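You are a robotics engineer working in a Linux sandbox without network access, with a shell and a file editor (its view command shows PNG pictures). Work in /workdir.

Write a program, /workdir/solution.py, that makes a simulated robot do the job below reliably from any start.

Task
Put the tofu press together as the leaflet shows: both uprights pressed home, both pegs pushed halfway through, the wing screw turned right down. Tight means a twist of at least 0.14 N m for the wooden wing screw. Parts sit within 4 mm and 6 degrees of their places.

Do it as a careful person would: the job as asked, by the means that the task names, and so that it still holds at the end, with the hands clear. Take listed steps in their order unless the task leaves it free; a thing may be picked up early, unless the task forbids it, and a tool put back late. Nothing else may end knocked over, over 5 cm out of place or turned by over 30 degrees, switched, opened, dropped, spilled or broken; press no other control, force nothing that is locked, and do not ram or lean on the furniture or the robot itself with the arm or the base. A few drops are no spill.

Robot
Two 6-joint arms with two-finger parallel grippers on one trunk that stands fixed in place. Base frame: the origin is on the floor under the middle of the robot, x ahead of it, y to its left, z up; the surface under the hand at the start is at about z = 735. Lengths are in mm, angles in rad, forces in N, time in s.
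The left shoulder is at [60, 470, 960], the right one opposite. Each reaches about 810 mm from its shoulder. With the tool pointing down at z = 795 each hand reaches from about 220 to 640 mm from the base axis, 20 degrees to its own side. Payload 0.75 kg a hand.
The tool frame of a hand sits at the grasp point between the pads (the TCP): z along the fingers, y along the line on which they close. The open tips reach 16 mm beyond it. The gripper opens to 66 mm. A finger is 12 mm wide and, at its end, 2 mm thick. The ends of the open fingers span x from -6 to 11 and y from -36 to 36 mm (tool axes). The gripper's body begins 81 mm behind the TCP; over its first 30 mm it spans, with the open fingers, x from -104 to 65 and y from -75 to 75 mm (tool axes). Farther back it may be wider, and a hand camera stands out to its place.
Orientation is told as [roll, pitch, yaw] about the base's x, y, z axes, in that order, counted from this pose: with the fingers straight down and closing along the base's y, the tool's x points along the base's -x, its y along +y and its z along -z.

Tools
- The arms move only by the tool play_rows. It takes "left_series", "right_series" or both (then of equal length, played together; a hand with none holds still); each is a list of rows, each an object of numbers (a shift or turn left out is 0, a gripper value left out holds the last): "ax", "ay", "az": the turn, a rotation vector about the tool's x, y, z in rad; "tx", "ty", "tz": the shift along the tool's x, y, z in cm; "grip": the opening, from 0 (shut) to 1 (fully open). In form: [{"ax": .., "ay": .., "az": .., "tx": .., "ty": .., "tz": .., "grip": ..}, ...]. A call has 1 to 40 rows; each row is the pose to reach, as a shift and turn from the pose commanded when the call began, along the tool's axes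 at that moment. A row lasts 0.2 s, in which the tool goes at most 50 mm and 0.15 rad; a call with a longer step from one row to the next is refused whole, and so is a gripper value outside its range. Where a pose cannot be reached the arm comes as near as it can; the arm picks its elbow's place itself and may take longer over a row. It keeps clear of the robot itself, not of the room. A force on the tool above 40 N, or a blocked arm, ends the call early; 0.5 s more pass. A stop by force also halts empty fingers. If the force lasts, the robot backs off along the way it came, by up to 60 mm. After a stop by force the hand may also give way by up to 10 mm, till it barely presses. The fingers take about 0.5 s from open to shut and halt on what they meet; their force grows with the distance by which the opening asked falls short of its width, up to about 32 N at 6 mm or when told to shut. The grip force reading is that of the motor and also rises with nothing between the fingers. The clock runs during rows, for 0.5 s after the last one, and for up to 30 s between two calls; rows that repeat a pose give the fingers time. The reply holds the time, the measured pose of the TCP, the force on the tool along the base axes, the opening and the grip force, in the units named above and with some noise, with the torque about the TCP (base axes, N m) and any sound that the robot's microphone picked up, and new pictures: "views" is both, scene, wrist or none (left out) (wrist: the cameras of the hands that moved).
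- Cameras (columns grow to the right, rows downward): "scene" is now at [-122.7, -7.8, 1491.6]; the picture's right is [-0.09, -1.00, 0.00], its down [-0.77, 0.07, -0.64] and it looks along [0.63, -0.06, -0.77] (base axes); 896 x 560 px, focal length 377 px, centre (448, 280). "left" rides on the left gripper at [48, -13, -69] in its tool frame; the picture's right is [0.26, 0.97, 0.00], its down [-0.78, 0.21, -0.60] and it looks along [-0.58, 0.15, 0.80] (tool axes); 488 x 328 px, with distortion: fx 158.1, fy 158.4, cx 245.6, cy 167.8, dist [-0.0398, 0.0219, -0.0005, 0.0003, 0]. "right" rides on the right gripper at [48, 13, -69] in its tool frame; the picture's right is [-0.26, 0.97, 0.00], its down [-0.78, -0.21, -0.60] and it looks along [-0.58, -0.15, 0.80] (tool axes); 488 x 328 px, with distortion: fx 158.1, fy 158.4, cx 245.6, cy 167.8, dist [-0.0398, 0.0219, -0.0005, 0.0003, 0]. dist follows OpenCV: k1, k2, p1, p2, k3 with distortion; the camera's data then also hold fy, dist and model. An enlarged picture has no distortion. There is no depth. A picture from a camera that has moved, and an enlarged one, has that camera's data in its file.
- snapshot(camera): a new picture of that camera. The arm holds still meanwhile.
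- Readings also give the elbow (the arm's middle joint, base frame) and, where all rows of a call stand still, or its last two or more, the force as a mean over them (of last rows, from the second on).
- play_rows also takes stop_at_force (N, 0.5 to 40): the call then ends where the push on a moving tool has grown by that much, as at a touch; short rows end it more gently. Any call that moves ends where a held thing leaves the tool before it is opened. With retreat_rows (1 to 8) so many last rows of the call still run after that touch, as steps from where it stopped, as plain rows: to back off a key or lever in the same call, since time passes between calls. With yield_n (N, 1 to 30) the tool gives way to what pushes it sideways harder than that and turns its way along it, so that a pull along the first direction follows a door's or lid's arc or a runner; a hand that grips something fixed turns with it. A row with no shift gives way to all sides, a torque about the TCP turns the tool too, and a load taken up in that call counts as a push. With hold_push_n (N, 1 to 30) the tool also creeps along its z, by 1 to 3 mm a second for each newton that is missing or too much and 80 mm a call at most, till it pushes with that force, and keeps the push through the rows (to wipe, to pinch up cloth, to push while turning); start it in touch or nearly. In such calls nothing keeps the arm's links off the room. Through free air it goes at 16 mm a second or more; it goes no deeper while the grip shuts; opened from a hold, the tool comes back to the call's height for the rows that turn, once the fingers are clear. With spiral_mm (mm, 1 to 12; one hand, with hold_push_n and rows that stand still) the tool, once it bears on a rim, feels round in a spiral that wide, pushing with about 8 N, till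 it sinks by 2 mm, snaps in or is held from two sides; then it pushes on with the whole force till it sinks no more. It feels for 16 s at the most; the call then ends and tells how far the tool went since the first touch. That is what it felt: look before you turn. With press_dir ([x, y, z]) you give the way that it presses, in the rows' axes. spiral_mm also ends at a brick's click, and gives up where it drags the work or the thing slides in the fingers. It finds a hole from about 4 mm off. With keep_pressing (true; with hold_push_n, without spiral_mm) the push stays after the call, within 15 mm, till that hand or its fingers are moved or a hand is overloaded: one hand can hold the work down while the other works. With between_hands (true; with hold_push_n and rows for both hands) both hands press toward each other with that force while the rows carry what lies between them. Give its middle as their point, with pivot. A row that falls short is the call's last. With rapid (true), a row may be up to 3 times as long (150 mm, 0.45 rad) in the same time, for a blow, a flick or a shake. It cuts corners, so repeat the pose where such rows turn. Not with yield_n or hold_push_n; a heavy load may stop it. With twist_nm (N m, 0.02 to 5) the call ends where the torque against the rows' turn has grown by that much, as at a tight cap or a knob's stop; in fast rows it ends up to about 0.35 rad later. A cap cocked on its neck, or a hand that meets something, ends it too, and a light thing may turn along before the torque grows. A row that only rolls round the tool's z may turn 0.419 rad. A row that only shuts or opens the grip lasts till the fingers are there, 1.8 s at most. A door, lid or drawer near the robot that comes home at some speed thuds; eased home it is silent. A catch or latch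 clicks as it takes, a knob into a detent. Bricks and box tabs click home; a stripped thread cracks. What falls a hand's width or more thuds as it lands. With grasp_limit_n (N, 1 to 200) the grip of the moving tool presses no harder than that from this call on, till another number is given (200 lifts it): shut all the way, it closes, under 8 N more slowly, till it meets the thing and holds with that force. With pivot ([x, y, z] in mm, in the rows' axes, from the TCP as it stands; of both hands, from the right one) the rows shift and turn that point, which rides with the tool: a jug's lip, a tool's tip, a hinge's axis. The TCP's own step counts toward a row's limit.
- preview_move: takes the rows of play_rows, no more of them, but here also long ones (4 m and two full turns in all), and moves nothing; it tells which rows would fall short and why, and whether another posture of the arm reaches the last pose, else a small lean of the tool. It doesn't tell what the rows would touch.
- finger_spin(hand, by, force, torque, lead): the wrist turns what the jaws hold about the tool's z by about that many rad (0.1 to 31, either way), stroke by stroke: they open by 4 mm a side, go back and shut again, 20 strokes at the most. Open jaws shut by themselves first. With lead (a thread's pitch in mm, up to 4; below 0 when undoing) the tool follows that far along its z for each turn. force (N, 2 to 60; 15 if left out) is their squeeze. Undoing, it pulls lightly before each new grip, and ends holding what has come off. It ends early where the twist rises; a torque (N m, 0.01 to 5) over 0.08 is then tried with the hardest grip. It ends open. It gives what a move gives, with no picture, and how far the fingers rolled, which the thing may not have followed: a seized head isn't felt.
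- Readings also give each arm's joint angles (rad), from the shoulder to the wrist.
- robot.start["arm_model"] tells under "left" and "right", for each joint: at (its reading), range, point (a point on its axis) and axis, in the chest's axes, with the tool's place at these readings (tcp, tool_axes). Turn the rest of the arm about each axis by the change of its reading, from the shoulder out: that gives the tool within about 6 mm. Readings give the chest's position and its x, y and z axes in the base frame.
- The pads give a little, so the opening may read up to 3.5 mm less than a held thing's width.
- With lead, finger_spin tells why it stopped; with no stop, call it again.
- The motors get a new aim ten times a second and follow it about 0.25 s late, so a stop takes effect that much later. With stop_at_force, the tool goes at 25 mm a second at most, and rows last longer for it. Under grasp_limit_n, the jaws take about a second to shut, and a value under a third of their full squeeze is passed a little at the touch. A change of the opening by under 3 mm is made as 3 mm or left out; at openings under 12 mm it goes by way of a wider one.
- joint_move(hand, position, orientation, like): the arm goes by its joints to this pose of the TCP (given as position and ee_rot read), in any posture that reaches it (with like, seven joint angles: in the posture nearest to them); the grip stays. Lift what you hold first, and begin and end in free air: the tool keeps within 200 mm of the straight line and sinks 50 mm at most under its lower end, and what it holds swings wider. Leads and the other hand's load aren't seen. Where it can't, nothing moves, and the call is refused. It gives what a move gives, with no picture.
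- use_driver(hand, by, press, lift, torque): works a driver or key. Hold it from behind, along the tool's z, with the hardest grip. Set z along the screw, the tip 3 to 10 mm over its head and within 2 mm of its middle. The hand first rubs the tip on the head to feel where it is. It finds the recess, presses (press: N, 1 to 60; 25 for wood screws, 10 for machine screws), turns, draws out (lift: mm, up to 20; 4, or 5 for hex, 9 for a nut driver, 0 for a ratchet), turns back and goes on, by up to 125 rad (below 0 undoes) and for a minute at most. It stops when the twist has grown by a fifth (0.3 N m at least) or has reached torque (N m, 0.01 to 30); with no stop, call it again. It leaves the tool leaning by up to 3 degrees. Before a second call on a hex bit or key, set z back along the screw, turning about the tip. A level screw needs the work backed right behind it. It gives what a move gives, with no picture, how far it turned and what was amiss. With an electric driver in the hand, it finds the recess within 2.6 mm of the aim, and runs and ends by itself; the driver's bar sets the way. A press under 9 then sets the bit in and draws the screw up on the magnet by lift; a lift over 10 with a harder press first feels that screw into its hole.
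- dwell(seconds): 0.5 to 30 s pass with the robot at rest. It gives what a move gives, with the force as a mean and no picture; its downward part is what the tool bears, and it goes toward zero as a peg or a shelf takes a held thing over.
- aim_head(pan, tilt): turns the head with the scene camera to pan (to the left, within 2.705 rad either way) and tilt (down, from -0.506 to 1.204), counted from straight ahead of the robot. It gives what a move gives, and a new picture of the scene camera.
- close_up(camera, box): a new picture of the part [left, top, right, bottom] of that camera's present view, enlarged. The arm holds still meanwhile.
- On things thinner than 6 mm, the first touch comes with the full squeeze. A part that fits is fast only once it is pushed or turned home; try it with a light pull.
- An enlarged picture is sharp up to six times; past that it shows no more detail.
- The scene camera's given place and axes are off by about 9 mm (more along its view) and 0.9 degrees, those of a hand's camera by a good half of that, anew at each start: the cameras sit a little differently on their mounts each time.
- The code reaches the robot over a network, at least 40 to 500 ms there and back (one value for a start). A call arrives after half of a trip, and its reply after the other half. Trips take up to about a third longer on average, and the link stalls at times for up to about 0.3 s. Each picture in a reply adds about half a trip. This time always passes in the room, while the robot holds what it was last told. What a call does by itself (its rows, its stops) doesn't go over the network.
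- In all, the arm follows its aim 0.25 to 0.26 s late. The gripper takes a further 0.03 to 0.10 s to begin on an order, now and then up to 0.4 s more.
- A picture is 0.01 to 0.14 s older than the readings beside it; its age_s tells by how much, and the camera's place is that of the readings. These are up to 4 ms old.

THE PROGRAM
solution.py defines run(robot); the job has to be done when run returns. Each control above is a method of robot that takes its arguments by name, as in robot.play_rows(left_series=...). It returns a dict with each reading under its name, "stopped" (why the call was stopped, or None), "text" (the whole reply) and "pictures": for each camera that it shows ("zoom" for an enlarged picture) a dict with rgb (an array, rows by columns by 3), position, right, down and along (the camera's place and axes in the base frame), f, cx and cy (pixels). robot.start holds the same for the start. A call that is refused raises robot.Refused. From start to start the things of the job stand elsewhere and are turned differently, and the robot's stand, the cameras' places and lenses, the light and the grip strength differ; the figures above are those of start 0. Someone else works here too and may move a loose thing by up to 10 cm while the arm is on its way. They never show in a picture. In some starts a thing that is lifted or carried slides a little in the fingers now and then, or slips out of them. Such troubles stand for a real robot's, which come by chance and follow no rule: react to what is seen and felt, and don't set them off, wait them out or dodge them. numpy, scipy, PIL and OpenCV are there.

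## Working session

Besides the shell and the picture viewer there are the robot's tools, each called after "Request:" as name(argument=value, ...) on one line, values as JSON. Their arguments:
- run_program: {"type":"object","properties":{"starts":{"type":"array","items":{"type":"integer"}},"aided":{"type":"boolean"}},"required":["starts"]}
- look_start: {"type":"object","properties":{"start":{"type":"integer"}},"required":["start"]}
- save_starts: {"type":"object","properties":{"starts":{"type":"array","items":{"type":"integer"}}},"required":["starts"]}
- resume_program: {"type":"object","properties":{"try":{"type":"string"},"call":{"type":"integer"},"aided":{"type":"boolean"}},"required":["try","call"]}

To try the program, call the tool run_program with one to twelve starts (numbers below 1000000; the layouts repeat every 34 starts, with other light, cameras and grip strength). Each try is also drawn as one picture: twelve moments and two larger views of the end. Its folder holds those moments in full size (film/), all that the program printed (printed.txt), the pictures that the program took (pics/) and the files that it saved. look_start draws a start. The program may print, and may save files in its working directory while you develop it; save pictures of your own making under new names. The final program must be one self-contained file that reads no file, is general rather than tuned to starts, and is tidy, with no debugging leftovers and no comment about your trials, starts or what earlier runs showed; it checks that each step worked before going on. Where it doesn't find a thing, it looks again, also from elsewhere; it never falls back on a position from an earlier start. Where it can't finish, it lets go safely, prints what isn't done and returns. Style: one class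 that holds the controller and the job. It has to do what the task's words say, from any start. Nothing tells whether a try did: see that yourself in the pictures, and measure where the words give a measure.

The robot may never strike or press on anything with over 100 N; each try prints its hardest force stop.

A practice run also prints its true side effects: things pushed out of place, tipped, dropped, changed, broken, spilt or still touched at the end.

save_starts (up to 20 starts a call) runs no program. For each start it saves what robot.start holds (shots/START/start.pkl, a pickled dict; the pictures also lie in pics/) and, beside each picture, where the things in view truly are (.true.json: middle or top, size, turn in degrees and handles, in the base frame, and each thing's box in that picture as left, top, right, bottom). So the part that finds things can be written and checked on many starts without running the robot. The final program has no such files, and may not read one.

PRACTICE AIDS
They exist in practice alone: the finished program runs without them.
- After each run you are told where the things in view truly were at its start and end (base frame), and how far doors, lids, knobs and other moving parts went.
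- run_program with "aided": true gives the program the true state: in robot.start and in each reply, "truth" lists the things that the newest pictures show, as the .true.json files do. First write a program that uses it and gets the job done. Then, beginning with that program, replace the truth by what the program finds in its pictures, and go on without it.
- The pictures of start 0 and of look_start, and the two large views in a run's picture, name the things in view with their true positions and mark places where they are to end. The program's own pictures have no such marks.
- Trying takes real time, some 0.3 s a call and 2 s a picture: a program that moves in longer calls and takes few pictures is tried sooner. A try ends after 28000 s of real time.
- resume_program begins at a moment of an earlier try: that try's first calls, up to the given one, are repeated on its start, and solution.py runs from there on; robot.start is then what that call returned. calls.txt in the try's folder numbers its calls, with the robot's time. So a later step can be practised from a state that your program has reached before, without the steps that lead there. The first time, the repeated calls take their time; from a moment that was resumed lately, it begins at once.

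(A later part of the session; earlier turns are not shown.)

```bash
cd /workdir; cat src/i_see*
```

```text
    # ------------------------------------------------------------ seeing

    def blockers(self):
        return [self.trunk, self.board, self.base] + self.parts + [n for a in self.arms for n in [a.tool] + a.links]

    def built(self):
        """The base and the parts that are on it."""
        return [self.base] + [part for part in self.parts if part.parent is self.base]

    def picture(self, eye, points, margin=12.0):
        """An enlarged picture that takes in these points, with so many mm around them."""
        lens = self.lenses[eye.name]
        local = carry(inverse(world(eye)), points)
        depth = np.maximum(local[:, 2:], 0.3 * np.linalg.norm(local, axis=1, keepdims=True))
        pixels, border = lens.centre + lens.f * local[:, :2] / depth, lens.f * margin / depth
        low, high = np.clip((pixels - border).min(0), 0, lens.size), np.clip((pixels + border).max(0), 0, lens.size)
        size = lens.size * np.clip(((high - low) / lens.size).max(), 1 / 6, 0.98)
        corner = np.clip((low + high - size) / 2, 0, lens.size - size)
        reply = self.robot.close_up(camera=eye.name, box=np.r_[corner, corner + size].tolist())
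        return new_view(reply["pictures"]["zoom"], eye)

    def in_kit(self, points):
        return carry(self.base.local, points)

    def on_board(self, points):
        return carry(world(self.board), points)

    def new_part(self, kind, place, shift=2.0, angle=2.0):
        part = frame(place, shape=kind.shape, name=kind.name)
        part.kind, part.doubt, part.step, part.merit = kind, np.linalg.inv(spread(shift, angle)), None, 1.0
        return part

    def find_kit(self, pan, tilt):
        """Finds the base with the board and its racks, and with them the head camera's true pose.
        Gives pictures of the table, or None."""
        picture = self.take(self.robot.aim_head(pan=pan, tilt=tilt))["pictures"]["scene"]
        given = camera_pose(picture)
        self.head = frame(given, name="scene")
        view = new_view(picture, self.head)
        self.base = frame(pose(), shape=base_shape())
        self.board = frame(pose(), self.base, board_shape())
        self.table = frame(pose(), self.board, table_shape())
        turns = turn(np.arange(-16, 17, 4)[:, None] * DEG * Z)
        spots = np.mgrid[330:720:6, -260:260:6, 0:1].reshape(3, -1).T + (SURFACE - TABLE_TOP) * Z
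        tone = view.image[..., 1]
        wood = np.clip((tone - np.percentile(sample(tone, project(view, spots)[0]), 25) - 0.18) / 0.2, 0, 1)
        scores = sweep(view, self.base.shape, turns, spots, wood, np.zeros(wood.shape, bool))
        kinds, flipped = self.kinds, turn(np.pi * X)
        stowed = [(kinds.long, pose((x, 300, 9))) for x in (30, 85)]
        stowed += [(kinds.short, pose((x, 300, 6), flipped)) for x in (-30, -85)]
        stowed += [(kinds.peg, pose((-155, y, -10), turn(np.pi / 2 * Y))) for y in (-200, -255)]
        self.parts = [self.new_part(kind, place, 1.5, 1.0) for kind, place in stowed]
        for part in self.parts:
            part.parent = self.base
        things = [self.base, self.board] + self.parts
        level = np.diag([10, 10, 0.01, 1e-5, 1e-5, 3 * DEG]) ** 2
        depth = 14 ** 2 * np.outer(*[np.r_[given[:3, 2], 0, 0, 0]] * 2)
        head_belief = (self.head, given, np.linalg.inv(np.linalg.inv(spread(7, 0.8)) + depth))
        for _ in range(4):
            k, i = np.unravel_index(scores.argmax(), scores.shape)
            scores[:, np.linalg.norm(spots - spots[i], axis=1) < 25] = -9
            self.base.local, self.head.local = pose(spots[i], turns[k]), given.copy()
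            views = self.survey()
            for _ in range(3):
                search(views, things, things, self.base, level * 0.3)
                search(views, things, things, self.head, np.linalg.inv(spread(3, 0.3)) + depth, 3000)
                beliefs = [(self.base, self.base.local.copy(), np.linalg.inv(level * 4)), head_belief]
                result = fit(views, things, things, beliefs, (9, 6, 4, 2.5, 1.5))
                if min(result.share(self.base), result.share(*things)) > 0.68:
                    break
            if result.share(*things) > 0.58:
                break
        else:
            return None
        views += [self.picture(self.head, self.in_kit([(-85, -135, -24), (-85, 135, -24), (85, 0, 0)]))]
        fit(views, things, things, beliefs, (2.5, 1.5, 1, 1))
        for node in self.parts + [self.board]:
            attach(node, None)
        self.base.doubt = sliding(0.5)
        self.head.home = self.head.local.copy()
        return views[:2]

    def survey(self):
        return [self.picture(self.head, self.on_board([(-260, 560 * s, -30), (-260, -60 * s, -30), (110, 0, 40)]))
                for s in (1, -1)]

    def overlook(self, arm):
        """Pictures of an arm's side of the table from above, by its hand's camera."""
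        side = np.sign(arm.shoulder[1])
        self.grip(arm, FULL_OPENING)
        self.travel(arm, self.posture(arm, self.within_reach(arm, pose(self.on_board((-90, 150 * side, 250)), TOOL_DOWN))))
        self.look([arm], [], self.outline(self.base), head=False)
        return [self.picture(arm.eye, self.on_board([(x, y * side, BOARD_TOP) for x in (-190, 160) for y in span]))
                for span in ((-40, 240), (200, 480))]

    def within_reach(self, arm, tool):
        while backward(arm, tool)[1] < 25:
            tool = shifted(tool, 10 * unit(arm.shoulder - tool[:3, 3]) * [1, 1, 0.2])
        return tool

    def outline(self, part, near=None, reach=70.0):
        """A thing's skin in the base frame, or what of it lies within reach of a point."""
        points = carry(world(part), part.shape.skin)
        if near is None:
            return points
        distances = np.linalg.norm(points - near, axis=1)
        return points[distances < max(reach, distances.min() + 10)]

    def wood_in(self, view):
        """Where a picture is wood-coloured, and where that tells nothing."""
        spots = self.on_board(np.mgrid[-210:110:20, -440:440:20, 0:1].reshape(3, -1).T + BOARD_TOP * Z)
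        tone = view.image[..., 1]
        pixels = project(view, spots)[0]
        pixels = pixels[((pixels > 0) & (pixels < view.size)).all(1)]
        plain = np.percentile(sample(tone, pixels), 25) if len(pixels) > 8 else np.percentile(tone, 10)
        wood = np.clip((tone - plain - 0.2) / 0.16, 0, 1)
        grid = np.mgrid[0:view.size[1], 0:view.size[0]][::-1].transpose(1, 2, 0)
        on_table = carry(inverse(self.board.local), ray_to_level(view, grid, SURFACE))
        beyond = (on_table[..., 0] < -252) | (on_table[..., 0] > 165) | (np.abs(on_table[..., 1] + 30) > 610)
        return wood, beyond | silhouette(view, [n for n in self.blockers() if n is not self.board], 2)

    def sight(self, view, part):
        return unit(world(part)[:3, 3] - world(view.eye)[:3, 3])

    def lay_down(self, part, view):
        """Slides a part along the camera's line of sight till it rests on the board or the table.
        It is left higher only where it would lie well inside some other thing."""
        up = part.local[:3, 2] * np.sign(part.local[2, 2])
        if up[2] > np.cos(8 * DEG):
            part.local = nudge(part.local, np.r_[0, 0, 0, np.cross(up, Z)])
        ray = self.sight(view, part)
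        places = np.array([shifted(part.local, ray * s) for s in np.arange(-90, 70, 0.6)])
        points = carry_all(places, np.vstack([part.shape.skin, part.shape.edges[::5, :3]]))
        local = carry(inverse(self.board.local), points)
        on_board = (local[..., 0] > -220) & (local[..., 0] < 120) & (np.abs(local[..., 1]) < 450)
        floor = np.where(on_board, BOARD_TOP, np.where(local[..., 0] > -255, TABLE_TOP, -1e3))
        above = np.logical_and.accumulate((local[..., 2] - floor).min(1) > -0.7)
        others = solids_of([n for n in [self.board, self.base] + self.parts if n is not part])
        free = np.nonzero(clearance(points[above], 0, others, 1.0).min(1) > -3.5)[0]
        if len(free):
            part.local = places[free[-1]]

    def judge(self, part, view, wood, known, reaches):
        """Fits a guess at a loose part to a picture and notes how well it matches."""
        blockers = self.blockers() + [part]
        for spans in (reaches, reaches[-2:]):
            self.lay_down(part, view)
            tilt = 0.7 if abs(part.local[2, 2]) > 0.999 else 5
            belief = spread(np.array([6, 6, 1.5]), np.array([tilt, tilt, 10]))
            result = fit([view], [part], blockers, [(part, part.local.copy(), belief)], spans)
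        part.merit = result.share(part) * overlap(view, part, wood, known)
        poor, ray = max(0.85 - part.merit, 0), np.r_[self.sight(view, part), 0, 0, 0]
        part.doubt = result.covariance + np.linalg.inv(spread(0.7 + 6 * poor, 1.2 + 15 * poor)) + 9 * np.outer(ray, ray)
        return part

    def guesses(self, kind, view):
        """Places and turns at which a part of this kind may lie in a picture, with their merits."""
        wood, known = self.wood_in(view)
        spare = cv2.erode(((wood > 0.5) & ~known).astype(np.uint8), np.ones((3, 3), np.uint8))
        pixels = np.argwhere(spare[::3, ::3])[:, ::-1] * 3.0
        pixels = pixels[::1 + len(pixels) // 1500]
        parts = []
        for rest in kind.rests if len(pixels) else ():
            count = 40 if abs(rest[2, 2]) < 0.99 else 20 if len(kind.twins) == 2 else 1
            turns = turn(np.arange(count)[:, None] * np.pi / 20 * Z) @ rest
            places = ray_to_level(view, pixels, self.board.local[2, 3] + BOARD_TOP - (kind.shape.skin @ rest[2]).min())
            scores = sweep(view, kind.shape, turns, places, wood, known)
            for _ in range(3):
                k, i = np.unravel_index(scores.argmax(), scores.shape)
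                parts.append((scores[k, i], self.new_part(kind, pose(places[i], turns[k]))))
                alike = np.einsum("nij,ij->n", turns, turns[k]) > 2.75
                scores[np.outer(alike, np.linalg.norm(pixels - pixels[i], axis=1) < 14)] = -9
        best = max([score for score, _ in parts], default=0)
        return [self.judge(part, view, wood, known, (7, 4, 2.5, 2)) for score, part in parts if score > 0.6 * best]

    def find(self, kind, views):
        """Finds a loose part of this kind among the wood in the pictures that is not yet explained."""
        guesses = sorted((part for view in views for part in self.guesses(kind, view)), key=lambda part: -part.merit)
        if not guesses or guesses[0].merit < 0.25:
            return None
        best = guesses[0]
        view = self.picture(views[0].eye, self.outline(best), 25)
        rivals = [part.local for part in guesses if length(self.sight(view, part) - self.sight(view, best)) < 0.045][:8]
        rivals += [best.local @ pose(axes=turn(v)) for v in self.look_alikes(kind)]
        wood, known = self.wood_in(view)
        best.merit = 0
        for _ in range(4):
            tried = [self.judge(self.new_part(kind, place), view, wood, known, (5, 3, 1.5, 1)) for place in rivals]
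            merit, best = best.merit, max(tried + [best], key=lambda part: part.merit)
            if best.merit > 0.82 or best.merit < merit + 0.02:
                break
            levers = [np.linalg.norm(np.cross(kind.shape.skin, axis), axis=1).max() for axis in (X, Y, Z)]
            rivals = [best.local @ pose(axes=turn(k * v)) for v in np.diag(8 / np.array(levers)) for k in (-1, 1)]
            probe = self.new_part(kind, best.local)
            search([view], [probe], self.blockers() + [probe], probe, np.linalg.inv(spread(3, 250 / max(levers))))
            rivals.append(probe.local)
        self.turned_over(best, view)
        return best if best.merit > 0.3 else None

    def turned_over(self, part, view):
        """Tells by its grey disc whether the block is the other way up than believed, and amends that."""
        if part.kind is not self.kinds.block:
            return False
        eye = world(view.eye)[:3, 3]
        facing = -self.sight(view, part) @ world(part)[:3, 2]
        ring = turn(np.arange(16)[:, None] * np.pi / 8 * Z) @ X
        rings = [carry(world(part), radius * ring + 28 * np.sign(facing) * Z) for radius in (6, 16.5)]
        solids = solids_of([node for node in self.blockers() if node is not part])
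        rings = [points[~hidden(points, eye, solids, 1.5)] for points in rings]
        if abs(facing) < 0.3 or min(len(points) for points in rings) < 8:
            return False
        middle, rim = (np.median(sample(view.image[..., 1], project(view, points)[0])) for points in rings)
        if (middle < rim - 0.2) == (facing > 0):
            return False
        part.local = part.local @ pose(axes=turn(np.pi * X))
        return True

    def look_alikes(self, kind):
        """Turns under which a part has much the same outline."""
        if kind is self.kinds.upright:
            return [np.pi * X, np.pi / 2 * Z, np.pi * unit(X + Y)]
        if kind is self.kinds.screw:
            return [a * DEG * Z for a in (-60, -30, 30, 60, 90)]
        return [np.pi * X] if kind is self.kinds.block else []

    def missing(self, kind):
        return sum(step.kind is kind for step in self.steps) - sum(part.kind is kind for part in self.parts)

    def find_parts(self, views):
        """Seeks whatever parts are not accounted for, the large ones first."""
        kinds = self.kinds
        for kind in (kinds.beam, kinds.long, kinds.short, kinds.plate, kinds.upright, kinds.block, kinds.screw, kinds.peg):
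            for _ in range(self.missing(kind)):
                part = self.find(kind, views)
                if part:
                    self.parts.append(part)

    def find_fingers(self, arm, views):
        """Finds where the hand's camera truly sits from the outline of the open fingers."""
        given, best = arm.eye.local.copy(), None
        for start in np.array([(0, 0, 0), (5, 5, 5), (-5, 5, -5), (5, -5, -5), (-5, -5, 5)], float):
            arm.eye.local = shifted(given, start)
            fingers = frame(pose(), arm.tool, hand_shape(FULL_OPENING))
            search(views, [fingers], [], arm.eye, np.linalg.inv(spread(5, 0.1)))
            result = fit(views, [fingers], [], [(arm.eye, given, spread(7, 0.25))], (3, 2, 1.5, 1, 1))
            if best is None or result.share(fingers) > best[0]:
                best = (result.share(fingers), arm.eye.local)
        arm.eye.local = best[1]

    def calibrate(self, arm):
        """Learns an arm's error by looking at the base from a few sides."""
        self.grip(arm, FULL_OPENING)
        tips = [(0, -45, 16), (0, 45, 16), (0, 0, -25)]
        views = [self.picture(arm.eye, carry(arm.tool.local, tips))]
        toward = unit((self.base.local[:3, 3] - arm.shoulder) * [1, 1, 0])
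        facing, good = np.arctan2(toward[1], toward[0]), 0
        for back, high, lean, spin in ((170, 200, 0, 0), (130, 170, -0.3, 0.9), (130, 170, 0.3, -0.9)) * 2:
            axes = turn(facing * Z) @ turn(lean * X) @ turn(-0.25 * Y) @ turn(spin * Z) @ TOOL_DOWN
            target = self.within_reach(arm, pose(self.base.local[:3, 3] - back * toward + high * Z, axes))
            self.travel(arm, self.posture(arm, target))
            if len(views) == 1:
                views.append(self.picture(arm.eye, carry(arm.tool.local, tips)))
                self.find_fingers(arm, views)
            seen = self.look([arm], [], self.in_kit([(x, y, 0) for x in (-120, 100) for y in (-200, 200)]), head=False)
            good += seen.share(self.base) > 0.55
            if good == 3:
                return
        raise Trouble(f"the {arm.side} hand's camera does not find the base")

    def look(self, arms, parts, points, head=True):
        """Fits the hands, what they hold, the base and the given parts to new pictures of these
        points. Where one of them matches poorly, it is sought more and more widely."""
        views = [self.picture(arm.eye, points) for arm in arms] + ([self.picture(self.head, points)] if head else [])
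        held = [arm.held for arm in arms if arm.held]
        for part in held:
            part.doubt = part.doubt + np.linalg.inv(spread(0.4, 0.5)) * (part.parent is not self.base)
        parts = [part for part in parts if not among(part, held)] + held
        nodes = [arm.tool for arm in arms] + parts + [self.base]
        things = [self.base, self.board] + [p for p in self.parts if p.step or among(p, parts)]
        starts = [node.local.copy() for node in nodes]
        doubts = [self.tool_doubt(arm) for arm in arms] + [node.doubt for node in nodes[len(arms):]]
        result = self.match(views, things, nodes, starts, doubts)
        for limit, shift, angle in ((0.78, 5, 9), (0.6, 15, 22)):
            poor = [part for part in parts if result.share(part) < limit and not (part.step and limit > 0.7)]
            lost = head and result.seen(*self.built()) > 20 and result.share(*self.built()) < limit - 0.13
            if not poor and not lost:
                break
            judged, poor = poor + self.built() * bool(lost), poor + [self.base] * bool(lost)
            found = [node.local for node in nodes]
            wider = [doubt + self.wandering(node, shift, angle) if among(node, poor) else doubt
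                     for node, doubt in zip(nodes, doubts)]
            second = self.match(views, things, nodes, starts, wider)
            if second.share(*judged) > result.share(*judged) + 0.07:
                result = second
            else:
                for node, place in zip(nodes, found):
                    node.local = place
        result.views = views
        if result.share(*things) < 0.35:
            for node, start in zip(nodes, starts):
                node.local = start
            return result
        blocks = [result.covariance[6 * k:6 * k + 6, 6 * k:6 * k + 6] for k in range(len(nodes))]
        for arm, block in zip(arms, blocks):
            self.correct(arm, block)
        for part, block in zip(parts, blocks[len(arms):]):
            part.doubt = block + np.linalg.inv(spread(0.15, 0.1))
        self.base.doubt = blocks[-1] + sliding(0.1)
        return result

    def wandering(self, node, shift, angle):
        """The covariance of the ways in which a thing may have moved unseen."""
        if node is self.base:
            return sliding(shift, angle / 2)
        if node.parent is None:
            return sliding(shift, angle / 2) + np.linalg.inv(spread(shift / 4, angle / 5))
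        if node.parent is not self.base:
            return swinging(node, shift, angle)
        if node.kind is self.kinds.screw:
            return np.linalg.inv(spread(shift / 10, np.array([0.2, 0.2, 1]) * angle))
        if node.kind is self.kinds.peg:
            return np.linalg.inv(spread(np.array([shift, 0.6, 0.15]), np.array([0.3, 0.2, 2.0])))
        return np.linalg.inv(spread(shift / 2, angle / 2))

    def match(self, views, things, nodes, starts, doubts):
        """Fits frames from these starting poses, with a search first for those much in doubt."""
        blockers = self.blockers()
        for node, start in zip(nodes, starts):
            node.local = start.copy()
        sizes = [np.sqrt(np.diag(d)[:3].max()) + 60 * np.sqrt(np.diag(d)[3:].max()) for d in doubts]
        for node, doubt, size in zip(nodes, doubts, sizes):
            if size > 3.5:
                search(views, things, blockers, node, doubt * 1.5, 4000 if size > 10 else 1500)
        beliefs = [(node, start, np.linalg.inv(doubt)) for node, start, doubt in zip(nodes, starts, doubts)]
        beliefs.append((self.head, self.head.home, spread(0.4, 0.02)))
        return fit(views, things, blockers, beliefs, (4, 2.5, 1.5, 1, 1) if max(sizes) > 2 else (2.5, 1.5, 1, 1))

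    def best_match(self, views, node, starts, doubt):
        """Fits one thing from each of these poses and leaves it at the best; tells how well it matches."""
        tries = [(self.match(views, [node], [node], [start], [doubt]).share(node), node.local) for start in starts]
        share, node.local = max(tries, key=lambda attempt: attempt[0])
        node.doubt = doubt * min(1.0, 2.0 / doubt[0, 0])
        return share
```

```bash
cd /workdir; cat src/l_job.py src/m_run.py
```

```text
    # ------------------------------------------------------------ taking and passing

    def close_on(self, arm, part, index, lean=np.eye(4), giver=None, again=False):
        """Brings the hand to a grasp by sight and shuts it; again tells that it has just let go there."""
        kind, arms = part.kind, [arm] + [giver] * bool(giver)
        grasp = kind.grasps[index] @ lean
        extra = 30 * length(turn_of(lean[:3, :3]))
        opening = kind.openings[index] + extra
        if abs(opening - arm.opening) > 3:
            self.grip(arm, opening)
        self.travel(arm, self.posture(arm, backed(world(part) @ grasp, 32 if again else 45)), 6.0 if again else 28.0)
        for back, leeway in ((0, 9),) if again else ((22, 14), (0, 5)):
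            pad = carry(world(part) @ grasp, PAD)
            seen = self.look(arms, [part] * (not giver), self.outline(part, pad, 100))
            if seen.share(part) < 0.45 or length(carry(world(part) @ grasp, PAD) - pad) > leeway:
                raise Trouble(f"the {kind.name} is not where it was")
            self.settle(arm, backed(world(part) @ grasp, back), 2.0 if back else 1.0 + 0.3 * again,
                        tries=2 if back else 4, pace=10.0)
        lying = inverse(arm.tool.local) @ world(part)
        self.grip(arm, 0)
        if not -6 < arm.opening - kind.widths[index] < 3 + extra * bool(part.step):
            self.grip(arm, opening)
            raise Trouble(f"the fingers missed the {kind.name}")
        meant = pose(-PAD) @ inverse(kind.grasps[index])
        off = gap(np.eye(4), pose(-PAD) @ lying @ inverse(meant)) * [1, 0, 1, 0, 1, 0]
        part.width, arm.held = kind.widths[index], part
        if part.step and kind is self.kinds.screw:
            return
        part.local, part.parent = pose(PAD) @ nudge(np.eye(4), off) @ meant, arm.tool
        part.doubt = swinging(part, 1.2, 2.5)

    def let_go(self, arm, back=45.0):
        """Opens the fingers as far as there is room, and draws them back."""
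        part, arm.held = arm.held, None
        if part.parent is arm.tool:
            attach(part, self.base if part.step else None)
            part.doubt = np.linalg.inv(spread(1.5, 1.5))
        way = np.array([backed(arm.tool.local, d) for d in (0, 12, 25)])
        openings = np.minimum(arm.opening + 1 + np.array([RELEASE, 10, 14, 20]), FULL_OPENING)
        solids = self.obstacles(arm, [part])
        rooms = np.array([hand_room(way, opening, solids, 3.0).min() for opening in openings])
        self.play(arm, [self.idle_aim(arm)] * 3, 20, opening=openings[np.argmax(rooms + 0.02 * openings)])
        line = [self.posture(arm, backed(way[0], d), arm.q) for d in (6, 12, 22, back)]
        self.follow(arm, line, (4.0, 4.0, 8.0, 12.0))

    def on_base(self, part):
        return (np.abs(carry(inverse(self.base.local), world(part)[:3, 3])[:2]) < (100, 150)).all()

    def pick(self, part, plan, step):
        arm, lift = plan.arm, max(32.0, (step.entry + 10) * self.on_base(part))
        self.failures.append(world(part) @ part.kind.grasps[plan.index] @ plan.lean)
        self.close_on(arm, part, plan.index, plan.lean)
        self.slide(arm, shifted(arm.tool.local, lift * Z))
        if self.look([arm], [], self.outline(part)).share(part) < 0.4:
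            raise Trouble(f"the {part.name} does not sit in the fingers as it should")
        self.failures.pop()

    def pass_on(self, giver, part, step):
        taker, meeting = self.other(giver), self.plan_meeting(giver, part, step)
        self.travel(giver, self.posture(giver, meeting.place @ inverse(part.local)))
        self.close_on(taker, part, meeting.index, giver=giver)
        self.let_go(giver)
        self.park(giver)
        return taker

    def fetch(self, step):
        """Gets a part for this step into a hand that can set it in. One that lies on the base goes first."""
        arm = next((arm for arm in self.arms if arm.held), None)
        if arm is None:
            options = [(self.plan_pick(part, step), part) for part in self.parts
                       if part.kind is step.kind and not part.step]
            options = [(plan.cost - 50 * self.on_base(part), plan, part) for plan, part in options]
            cost, plan, part = min(options, key=lambda option: option[0], default=(np.inf, None, None))
            if not np.isfinite(cost):
                for _, _, part in options:
                    self.forget(part)
                raise Trouble(f"no {step.kind.name} is in sight that could be taken")
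            arm = plan.arm
            self.park(self.other(arm))
            self.pick(part, plan, step)
            if not plan.direct:
                arm = self.pass_on(arm, part, step)
        for _ in range(2):
            if np.isfinite(self.plan_put(arm, step).cost):
                return arm
            arm = self.pass_on(arm, arm.held, step)
        return arm

    def lay_aside(self, arm):
        """Lays the held part on the board and lets go of it."""
        tool = self.plan_rest(arm)
        self.travel(arm, self.posture(arm, shifted(tool, 40 * Z)))
        self.slide(arm, tool, 5.0, free=False)
        self.let_go(arm)
        self.park(arm)

    # ------------------------------------------------------------ setting in

    def plan_put(self, arm, step):
        part = arm.held
        costs = self.put_costs(arm, part, step, inverse(part.local)[None], np.array([part.width]), 1.5)[0]
        twin, last = np.unravel_index(costs.argmin(), costs.shape)
        return Record(cost=costs.min(), twin=part.kind.twins[twin], last=step.lasts[last])

    def way_in(self, step):
        return self.base.local[:3, :3] @ step.way

    def misfit(self, part, step):
        """How far a part is short of home in the middle and where it lags most, how far to the side
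        of its way, and by what angle askew."""
        here, way, goal = world(part), self.way_in(step), self.goal(step)
        off = min((gap(here, goal @ twin) for twin in part.kind.twins), key=lambda s: length(s[3:]))
        if len(part.kind.twins) > 2:
            off[3:] -= here[:3, 2] * (here[:3, 2] @ off[3:])
        lags = np.cross(off[3:], self.leading(part, step) @ here[:3, :3].T) @ way
        return Record(out=off[:3] @ way, lag=off[:3] @ way + lags.max(), askew=length(off[3:]),
                      aside=length(off[:3] - way * (off[:3] @ way)))

    def leading(self, part, step):
        """The points of a part that go in first."""
        ahead = part.shape.skin @ (step.home[:3, :3].T @ step.way)
        return part.shape.skin[ahead > ahead.max() - 2]

    def tool_for(self, part, step, out, aside=np.zeros(3)):
        """The tool pose at which a held part is so many mm short of home."""
        return shifted(self.goal(step, out), aside) @ inverse(step.home) @ part.home @ inverse(part.local)

    def look_at(self, arms, part, step):
        """Looks at a part together with its place and its mates."""
        points = np.vstack([self.outline(part), carry(self.goal(step), part.shape.skin)])
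        seen = self.look(arms, [part] + [mate.part for mate, _ in step.mates], points)
        if seen.share(part) < 0.4:
            raise Trouble(f"the {part.name} is not where it should be")
        if seen.seen(*self.built()) > 20 and seen.share(*self.built()) < 0.5:
            raise Trouble("the base is not where it was")
        if self.turned_over(part, seen.views[-1]):
            raise Trouble("the block is upside down")

    def line_up(self, arm, part, step, out, aside=np.zeros(3), tries=7):
        """Holds a part over its place, with its leading end well aligned."""
        points = carry(part.local, self.leading(part, step))
        self.settle(arm, self.tool_for(part, step, out, aside), step.play, points, self.way_in(step), tries, 6.0)

    def feed(self, arm, part, step, last, aside):
        """Leads a part on by short, light steps till it is there or goes no farther."""
        stalls, out, beyond = 0, self.misfit(part, step).out, 0.4 if step.kind is self.kinds.peg else 2.5
        while out > last + 0.6 and stalls < (4 if out > last + 1.8 else 1):
            ahead = max([gate for gate in step.gates if gate - 3 < out] + [last])
            stride = np.clip(out - ahead - 2, 3.5, 11.0) + 0.8 * stalls
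            self.slide(arm, self.tool_for(part, step, max(out - stride, last - beyond), aside), 4.0, free=False)
            before, out = out, self.misfit(part, step).out
            stalls = stalls + 1 if before - out < 0.6 else stalls * (before - out < 1.8)
        part.doubt = part.doubt + swinging(part, 0.8, 1.2)
        self.base.doubt = self.base.doubt + sliding(0.8)
        for mate, _ in step.mates:
            mate.part.doubt = mate.part.doubt + np.linalg.inv(spread(0.3, 0.5))

    def put(self, arm, step):
        """Sets the held part in, as far as it goes without force, and looks after each gate. Where it
        has caught, it is lifted a little and tried again slightly to one side."""
        part, plan = arm.held, self.plan_put(arm, step)
        if not np.isfinite(plan.cost):
            raise Trouble(f"the {part.name} cannot be set in as it is held")
        part.home = step.home @ plan.twin
        self.travel(arm, self.posture(arm, self.tool_for(part, step, step.entry + 22)))
        part.doubt = part.doubt + swinging(part, 1.0, 1.5)
        for out, tries in ((7, 2), (3, 7)):
            expected = self.tool_for(part, step, step.entry + out)
            self.look_at([arm], part, step)
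            change = gap(expected, self.tool_for(part, step, step.entry + out))
            if length(change[:3]) + 60 * length(change[3:]) > 16:
                raise Trouble(f"the {part.name} or its place has shifted")
            self.line_up(arm, part, step, step.entry + out, tries=tries)
        way, misses, aside, step.begun = self.way_in(step), 0, np.zeros(3), True
        stages = [gate - 7 for gate in step.gates if gate - 7 > plan.last + 4] + [plan.last]
        while stages:
            self.feed(arm, part, step, stages[0], aside)
            self.look_at([arm], part, step)
            lag = self.misfit(part, step).lag
            gate = min([gate for gate in step.gates if gate > lag - 8], default=step.entry)
            if lag < stages[0] + 3.2 or lag < step.gates[-1] - 8:
                stages.pop(0)
                continue
            misses += 1
            if misses > 8:
                raise Trouble(f"the {part.name} does not go in")
            aside = 0.55 * np.sqrt(misses - 1) * turn(2.4 * misses * way) @ np.cross(way, Y)
            self.slide(arm, shifted(arm.tool.local, -(gate + 4 - self.misfit(part, step).out) * way), 5.0)
            self.line_up(arm, part, step, gate + 3, aside)
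        part.step, step.part = step, part

    def follow_fall(self, arm, step):
        """Finds a part that was let go of above its place: it may have dropped home, or have stuck."""
        part, out = step.part, self.misfit(step.part, step).out
        points = np.vstack([self.outline(part), carry(self.goal(step), part.shape.skin)])
        views = [self.picture(eye, points) for eye in (arm.eye, self.head)]
        starts = [inverse(self.base.local) @ self.goal(step, share * out) @ inverse(step.home) @ part.home
                  for share in (0, 0.5, 1)]
        self.best_match(views, part, starts, np.linalg.inv(spread(np.array([1.0, 1.0, 2.0]), 2.0)))

    def press(self, arm, step, point, most):
        """Pushes down on an upright, harder and harder till it snaps home or the fingers slide."""
        start = arm.tool.local.copy()
        for force in range(8, most + 1, 3):
            if self.snapped() or start[2, 3] - arm.tool.local[2, 3] > 6:
                break
            self.bear(arm, shifted(start, -1.0 * Z), point, -force * Z)
        self.base.doubt = self.base.doubt + sliding(1.0)

    def snapped(self):
        return any("snap" in line for line in self.sounds)

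    def tamp(self, step):
        """Presses on a part's top with the shut fingertips, toward the end that stands higher."""
        part, lag = step.part, max(self.misfit(step.part, step).lag, 0)
        heights = part.shape.skin @ step.home[2, :3]
        top = part.shape.skin[heights > heights.max() - 0.5]
        middle = (top.min(0) + top.max(0)) / 2
        spot = middle + 0.5 * (top[np.argmax(top @ world(part)[2, :3])] - middle) * (np.ptp(top, axis=0) > 60)
        arm, tool_at = self.plan_touch(part, carry(world(part), spot) + np.outer((25, 0, -lag), Z))
        self.park(self.other(arm))
        self.grip(arm, 0)
        self.travel(arm, self.posture(arm, tool_at(carry(world(part), spot) + 25 * Z)))
        self.look_at([arm], part, step)
        point = carry(world(part), spot)
        self.settle(arm, tool_at(point + 4 * Z), 1.0, tries=3)
        for depth in np.arange(1, lag + 6, 3):
            self.slide(arm, tool_at(point - depth * Z), 3.0, free=False)
            if length(arm.tool.local[:3, 3] - tool_at(point - depth * Z)[:3, 3]) > 4:
                break
        if step.kind is self.kinds.upright:
            self.press(arm, step, point, 32)
        self.slide(arm, tool_at(point + 30 * Z))
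        part.doubt = part.doubt + np.linalg.inv(spread(np.array([0.5, 0.5, 1 + lag / 2]), 2.0))
        return arm

    def bed_in(self, step):
        """Takes a peg to lie on the floor of its hole, so that pictures need only tell how far in it is."""
        part = step.part
        part.local = inverse(self.base.local) @ shifted(self.goal(step, self.misfit(part, step).out), -0.6 * Z)
        part.doubt = self.wandering(part, 5, 1)

    def push_through(self, step):
        """Takes a peg anew by a free end and leads it on till it stands out equally on both sides."""
        part, kind = step.part, step.kind
        at = world(part) @ kind.grasps
        there = pose(self.misfit(part, step).out * self.way_in(step)) @ at
        tools = np.stack([at, backed(at, 18), backed(at, 40), there, backed(there, 30)], 1)
        solids = self.obstacles(without=[part])
        costs = np.array([self.run_costs(arm, tools, kind.openings[:, None], solids) for arm in self.arms])
        if not np.isfinite(costs.min()):
            self.forget(part)
            raise Trouble(f"the {step.name} is out of reach")
        side, index = np.unravel_index(costs.argmin(), costs.shape)
        arm = self.arms[side]
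        self.park(self.other(arm))
        self.close_on(arm, part, index)
        target = shifted(arm.tool.local, self.goal(step)[:3, 3] - world(part)[:3, 3])
        self.settle(arm, target, 1.0, tries=3, pace=4.0)
        self.let_go(arm)
        return arm

    # ------------------------------------------------------------ the wing screw

    PITCH = 5.0

    def wound(self, step, angle):
        """The screw's pose once it has been turned in by a further angle."""
        out = self.misfit(step.part, step).out - self.PITCH * angle / (2 * np.pi)
        return pose(self.goal(step, out)[:3, 3], turn((heading(world(step.part)) - angle) * Z))

    def rethread(self, step, angle, doubt):
        """Takes the screw to have turned by an angle, give or take so many degrees."""
        part = step.part
        part.local, part.parent = inverse(self.base.local) @ self.wound(step, angle), self.base
        rise = np.hypot(np.sqrt(part.doubt[2, 2]), 0.3 * abs(angle))
        part.doubt = np.linalg.inv(spread(np.array([0.3, 0.3, rise]), np.array([0.3, 0.3, doubt])))

    def skewed(self, grasps, angle):
        """Grasps of the screw with the hand set an angle ahead of its wing."""
        return pose(axes=turn(-angle * Z)) @ grasps

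    def plan_stroke(self, step, arm, wings, ahead):
        """Which of these grasps turns the screw farthest with ease, and how far."""
        kind, angles = step.kind, np.linspace(0, np.pi, 37)
        tools = np.array([self.wound(step, angle) for angle in angles]) @ self.skewed(kind.grasps[wings, None], ahead)
        runs = np.stack([tools[:, 1:], tools[:, :-1], backed(tools[:, 1:], 30), backed(tools[:, :-1], 40)], 2)
        openings = kind.openings[wings, None, None] + 30 * ahead
        costs = self.run_costs(arm, runs, openings, self.obstacles(without=[step.part]))
        distances = np.abs(backward(arm, tools[:, :1])[0] - arm.q).max(-1)
        merits = 4 * angles[1:] - np.maximum.accumulate(costs, 1) - 0.6 * distances
        skew_cost, least = (30, 18 * DEG) if self.misfit(step.part, step).out < 1.6 else (6, 30 * DEG)
        merits -= skew_cost * ahead + 30 * np.maximum(least - angles[1:], 0)
        index, k = np.unravel_index(merits.argmax(), merits.shape)
        return Record(arm=arm, index=wings[index], ahead=ahead, angle=angles[k + 1], merit=merits.max())

    def take_wing(self, step):
        """Takes the screw by its wing where a long stroke can follow. Fingers that shut on the wing's
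        flat sides may be set a little ahead of it: they bring it round as they close."""
        part, kind = step.part, step.kind
        pads = carry_all(kind.grasps, PAD[None])[:, 0]
        wings = np.nonzero((pads[:, 2] > 20) & (np.abs(pads[:, 1]) < 1) & (kind.grasps[:, 2, 2] < -0.1))[0]
        flats = wings[kind.widths[wings] < 20]
        choices = [(wings, 0.0)] + [(flats, angle * DEG) for angle in (8, 16, 24)]
        plans = [self.plan_stroke(step, arm, *choice) for arm in self.arms for choice in choices]
        near = {arm.side: length(arm.tool.local[:3, 3] - world(part)[:3, 3]) < 120 for arm in self.arms}
        plan = max(plans, key=lambda plan: plan.merit + 3 * near[plan.arm.side])
        if not np.isfinite(plan.merit):
            raise Trouble("the wing screw is out of reach")
        self.park(self.other(plan.arm))
        grasp = kind.grasps[plan.index]
        lean = inverse(grasp) @ self.skewed(grasp, plan.ahead)
        self.close_on(plan.arm, part, plan.index, lean, again=near[plan.arm.side])
        self.rethread(step, plan.ahead, 2 + 0.5 * plan.ahead / DEG)
        return plan

    def stroke(self, arm, step, angle):
        """Turns the screw with the hand that holds its wing; tells whether the twist ended that."""
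        start, postures = arm.tool.local.copy(), [arm.q]
        grasp = inverse(self.wound(step, 0)) @ start
        for share in np.linspace(0, angle, int(angle / 0.11) + 2)[1:]:
            postures.append(self.posture(arm, self.wound(step, share) @ grasp, postures[-1]))
        try:
            self.follow(arm, postures[1:], 44.0, free=False, twist_nm=0.35)
        except Trouble as trouble:
            if "torque" not in str(trouble):
                raise
            return True
        finally:
            self.rethread(step, -gap(start, arm.tool.local)[5], 4)
            self.base.doubt = self.base.doubt + sliding(1.0, 1.5)
        return False

    def turn_wing(self, arm, step, room):
        """Turns the screw by an angle, in small steps near its seat, and tells whether it has come tight.
        It has once the torque reads well above the joints' friction, or holds the fingers apart, or turns
        the whole press: each of these takes more than 0.14 N m."""
        facing, halted, twist, friction = heading(self.base.local), False, 0.3, 0.5
        while arm.opening < step.part.width + 2.5:
            if halted or room < 2 * DEG:
                return False
            free = (self.misfit(step.part, step).out - 1.0) / self.PITCH * 2 * np.pi
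            angle = min(max(free, np.clip(13 * (0.8 - twist), 2.5, 8) * DEG), room)
            halted, room, twist = self.stroke(arm, step, angle), room - angle, arm.torque[2]
            if halted or free - angle < 1.0:
                if twist > max(friction + 0.3, 0.6):
                    break
                self.look([arm], [], np.vstack([self.outline(step.part), self.outline(self.base)]))
                if facing - heading(self.base.local) > 1.5 * DEG:
                    break
            friction = min(friction, twist)
        return self.misfit(step.part, step).out < 2.5

    def wind_down(self, step):
        """Turns the screw in, stroke by stroke, till it is tight."""
        for _ in range(70):
            if self.tight:
                return
            self.rethread(step, 0, 5)
            plan = self.take_wing(step)
            self.tight = self.turn_wing(plan.arm, step, plan.angle)
            self.let_go(plan.arm, 32.0)
            if self.tight:
                self.rethread(step, 0, 8)
                self.look_at([plan.arm], step.part, step)
                self.tight = self.misfit(step.part, step).out < 2.5
        raise Trouble("the wing screw does not come tight")

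    # ------------------------------------------------------------ after trouble

    def forget(self, part):
        if part.step:
            part.step.part = None
        self.parts = [other for other in self.parts if other is not part]

    def back_out(self, arm, step):
        """Draws a held part out of its place, or away from whatever else it is near."""
        misfit = self.misfit(arm.held, step)
        if misfit.aside < 15 and misfit.out < step.entry + 15:
            self.slide(arm, shifted(arm.tool.local, (misfit.out - step.entry - 20) * self.way_in(step)), 5.0)
        else:
            self.withdraw(arm)

    def sits_well(self, arm):
        """Finds how a part now sits in the fingers, which it may have swung in; tells whether it could."""
        part = arm.held
        views = [self.picture(eye, self.outline(part), 30) for eye in (arm.eye, self.head)]
        swings = [pose(PAD, turn(angle * DEG * Y)) @ pose(-PAD) @ part.local for angle in (0, -25, 25, -55, 55)]
        return self.best_match(views, part, swings, swinging(part, 6, 10)) > 0.5 and arm.opening > part.width - 6

    def review_base(self, views):
        start = self.base.local.copy()
        for shift in (2, 15, 35, 60):
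            starts = [start, self.base.local.copy()]
            if self.best_match(views, self.base, starts, sliding(shift, min(0.5 * shift, 12))) > 0.62:
                return
        self.base.local = start
        raise Trouble("the base is not in sight")

    def review_place(self, step):
        """Looks whether a step's part is in its place, whatever was believed."""
        part = step.part or self.new_part(step.kind, step.home)
        if not step.part:
            part.parent, part.home = self.base, step.home
            self.parts.append(part)
        outs = {step.lasts[0], self.misfit(part, step).out if step.part else step.lasts[-1]}
        yaws = range(0, 180, 30) if step.kind is self.kinds.screw else [0]
        starts = [part.local] + [inverse(self.base.local) @ self.goal(step, out) @ pose(axes=turn(yaw * DEG * Z))
                                 for yaw in yaws for out in outs]
        views = [self.picture(self.head, self.outline(part), 25)]
        if self.best_match(views, part, starts, self.wandering(part, 5, 10)) > (0.62 if step.part else 0.7):
            part.step, step.part = step, part
            part.home = min(step.home @ part.kind.twins, key=lambda home: length(gap(home, part.local)[3:]))
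        else:
            self.forget(part)

    def review(self, views, step):
        """Checks the loose parts against these pictures, and seeks those that are gone. One that was
        on its way in and is found nowhere else for certain may have dropped into its place."""
        for part in [part for part in self.parts if part.parent is None]:
            start, doubt = part.local.copy(), part.doubt + self.wandering(part, 1.5, 2)
            result = self.match(views, [part], [part], [start], [doubt])
            part.local, part.doubt = start, doubt
            if result.seen(part) > 8 and result.share(part) < 0.5:
                self.forget(part)
        empty_handed = not any(arm.held for arm in self.arms)
        if empty_handed and step.part:
            self.review_place(step)
        self.find_parts(views)
        doubtful = [part for part in self.parts if part.kind is step.kind and not part.step and part.merit < 0.55]
        if empty_handed and step.begun and not step.part and (doubtful or self.missing(step.kind)):
            self.review_place(step)
            if self.missing(step.kind) < 0:
                self.forget(min(doubtful, key=lambda part: part.merit))

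    def recover(self, step, thorough):
        """Frees the hands and looks at everything anew. When thorough, or where the step's part is
        not found, that is also done from above with the hands' cameras."""
        for arm in sorted(self.arms, key=lambda arm: bool(arm.held)):
            if arm.held and arm.held.step:
                self.let_go(arm)
            elif arm.held and arm.opening < 2.5:
                self.forget(arm.held)
                arm.held = None
            if arm.held:
                self.back_out(arm, step)
                if thorough or not self.sits_well(arm):
                    self.lay_aside(arm)
            else:
                self.withdraw(arm)
                self.park(arm)
        views = self.survey()
        self.review_base(views)
        self.review(views, step)
        for arm in self.arms:
            if not any(hand.held for hand in self.arms) and (thorough or self.missing(step.kind)):
                self.review(self.overlook(arm), step)
                self.park(arm)

    # ------------------------------------------------------------ the job

    def prepare(self):
        """Finds the kit and its parts, and learns how far off the arms' readings are."""
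        self.lay_out_steps()
        for arm in self.arms:
            self.sync(arm, self.rest_pose(arm))
        views = self.find_kit(0.0, 0.85) or self.find_kit(0.12, 0.75) or self.find_kit(-0.12, 0.95)
        if not views:
            raise Trouble("the press's base was not found")
        self.find_parts(views)
        for arm in self.arms:
            self.calibrate(arm)
            self.park(arm)

    def complete(self, step):
        """Does what is left to do of a step, and checks that its part is home."""
        kind, kinds, arms = step.kind, self.kinds, []
        if not step.part:
            self.sounds, arms = [], [self.fetch(step)]
            self.put(arms[0], step)
            if kind is kinds.upright:
                self.press(arms[0], step, world(step.part)[:3, 3], 23)
            self.let_go(arms[0])
            if among(kind, (kinds.short, kinds.plate)) and self.misfit(step.part, step).out > 4:
                self.follow_fall(arms[0], step)
        part = step.part
        for mends in range(4):
            if kind is kinds.peg:
                self.bed_in(step)
                if arms:
                    self.park(arms.pop())
            self.look_at(arms, part, step)
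            misfit = self.misfit(part, step)
            if misfit.aside > 4.5 or misfit.askew > 15 * DEG or misfit.lag > step.entry - 1.5:
                break
            if kind is kinds.screw:
                return self.wind_down(step)
            near = abs(misfit.out if kind is kinds.peg else misfit.lag) < 2.0 + 0.4 * mends and misfit.askew < 5 * DEG
            if near and (kind is not kinds.upright or self.snapped() or mends > 1):
                return
            if mends < 3:
                arms = [self.push_through(step) if kind is kinds.peg else self.tamp(step)]
        attach(part, None)
        part.step = step.part = None
        raise Trouble(f"the {part.name} does not sit in its place")

    def carry_out(self, step):
        self.failures, step.done = [], False
        for attempt in range(10):
            try:
                if attempt:
                    self.recover(step, attempt % 4 == 0)
                self.complete(step)
                step.done = True
                return
            except (Trouble, self.robot.Refused) as trouble:
                print(f"{step.name}: {trouble}")
        raise Trouble(f"the {step.name} could not be fitted")

    def clear_hands(self):
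        """Lets go of whatever is held, safely, and takes the arms out of the way."""
        for arm in sorted(self.arms, key=lambda arm: bool(arm.held)):
            try:
                if arm.held and arm.held.step:
                    self.let_go(arm)
                elif arm.held and arm.opening > 2.5:
                    self.back_out(arm, next(step for step in self.steps if not step.done))
                    self.lay_aside(arm)
                arm.held = None
                self.withdraw(arm)
                self.park(arm)
            except (Trouble, self.robot.Refused) as trouble:
                print(trouble)

    def last_look(self):
        """Checks, with the hands clear, that the parts that can be seen have stayed in their places."""
        parts = [step.part for step in self.steps if step.done]
        for part in parts:
            part.doubt = part.doubt + self.wandering(part, 1.0, 1.0)
        seen = self.look([], parts, np.vstack([self.outline(part) for part in parts]))
        for part in parts:
            misfit = self.misfit(part, part.step)
            if seen.seen(part) > 8 and (seen.share(part) < 0.3 or np.hypot(misfit.out, misfit.aside) > 4):
                part.step.done = False

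    def run(self):
        try:
            self.prepare()
            for step in self.steps:
                self.carry_out(step)
            self.clear_hands()
            for step in self.steps:
                if step.kind is self.kinds.peg:
                    self.carry_out(step)
            self.clear_hands()
            self.last_look()
        except (Trouble, self.robot.Refused) as trouble:
            print(trouble)
            if self.base:
                self.clear_hands()
        left = [step.name for step in self.steps if not step.done]
        print("Not done: " + ", ".join(left) if left else "The tofu press is put together.")


def run(robot):
    TofuPress(robot).run()
```

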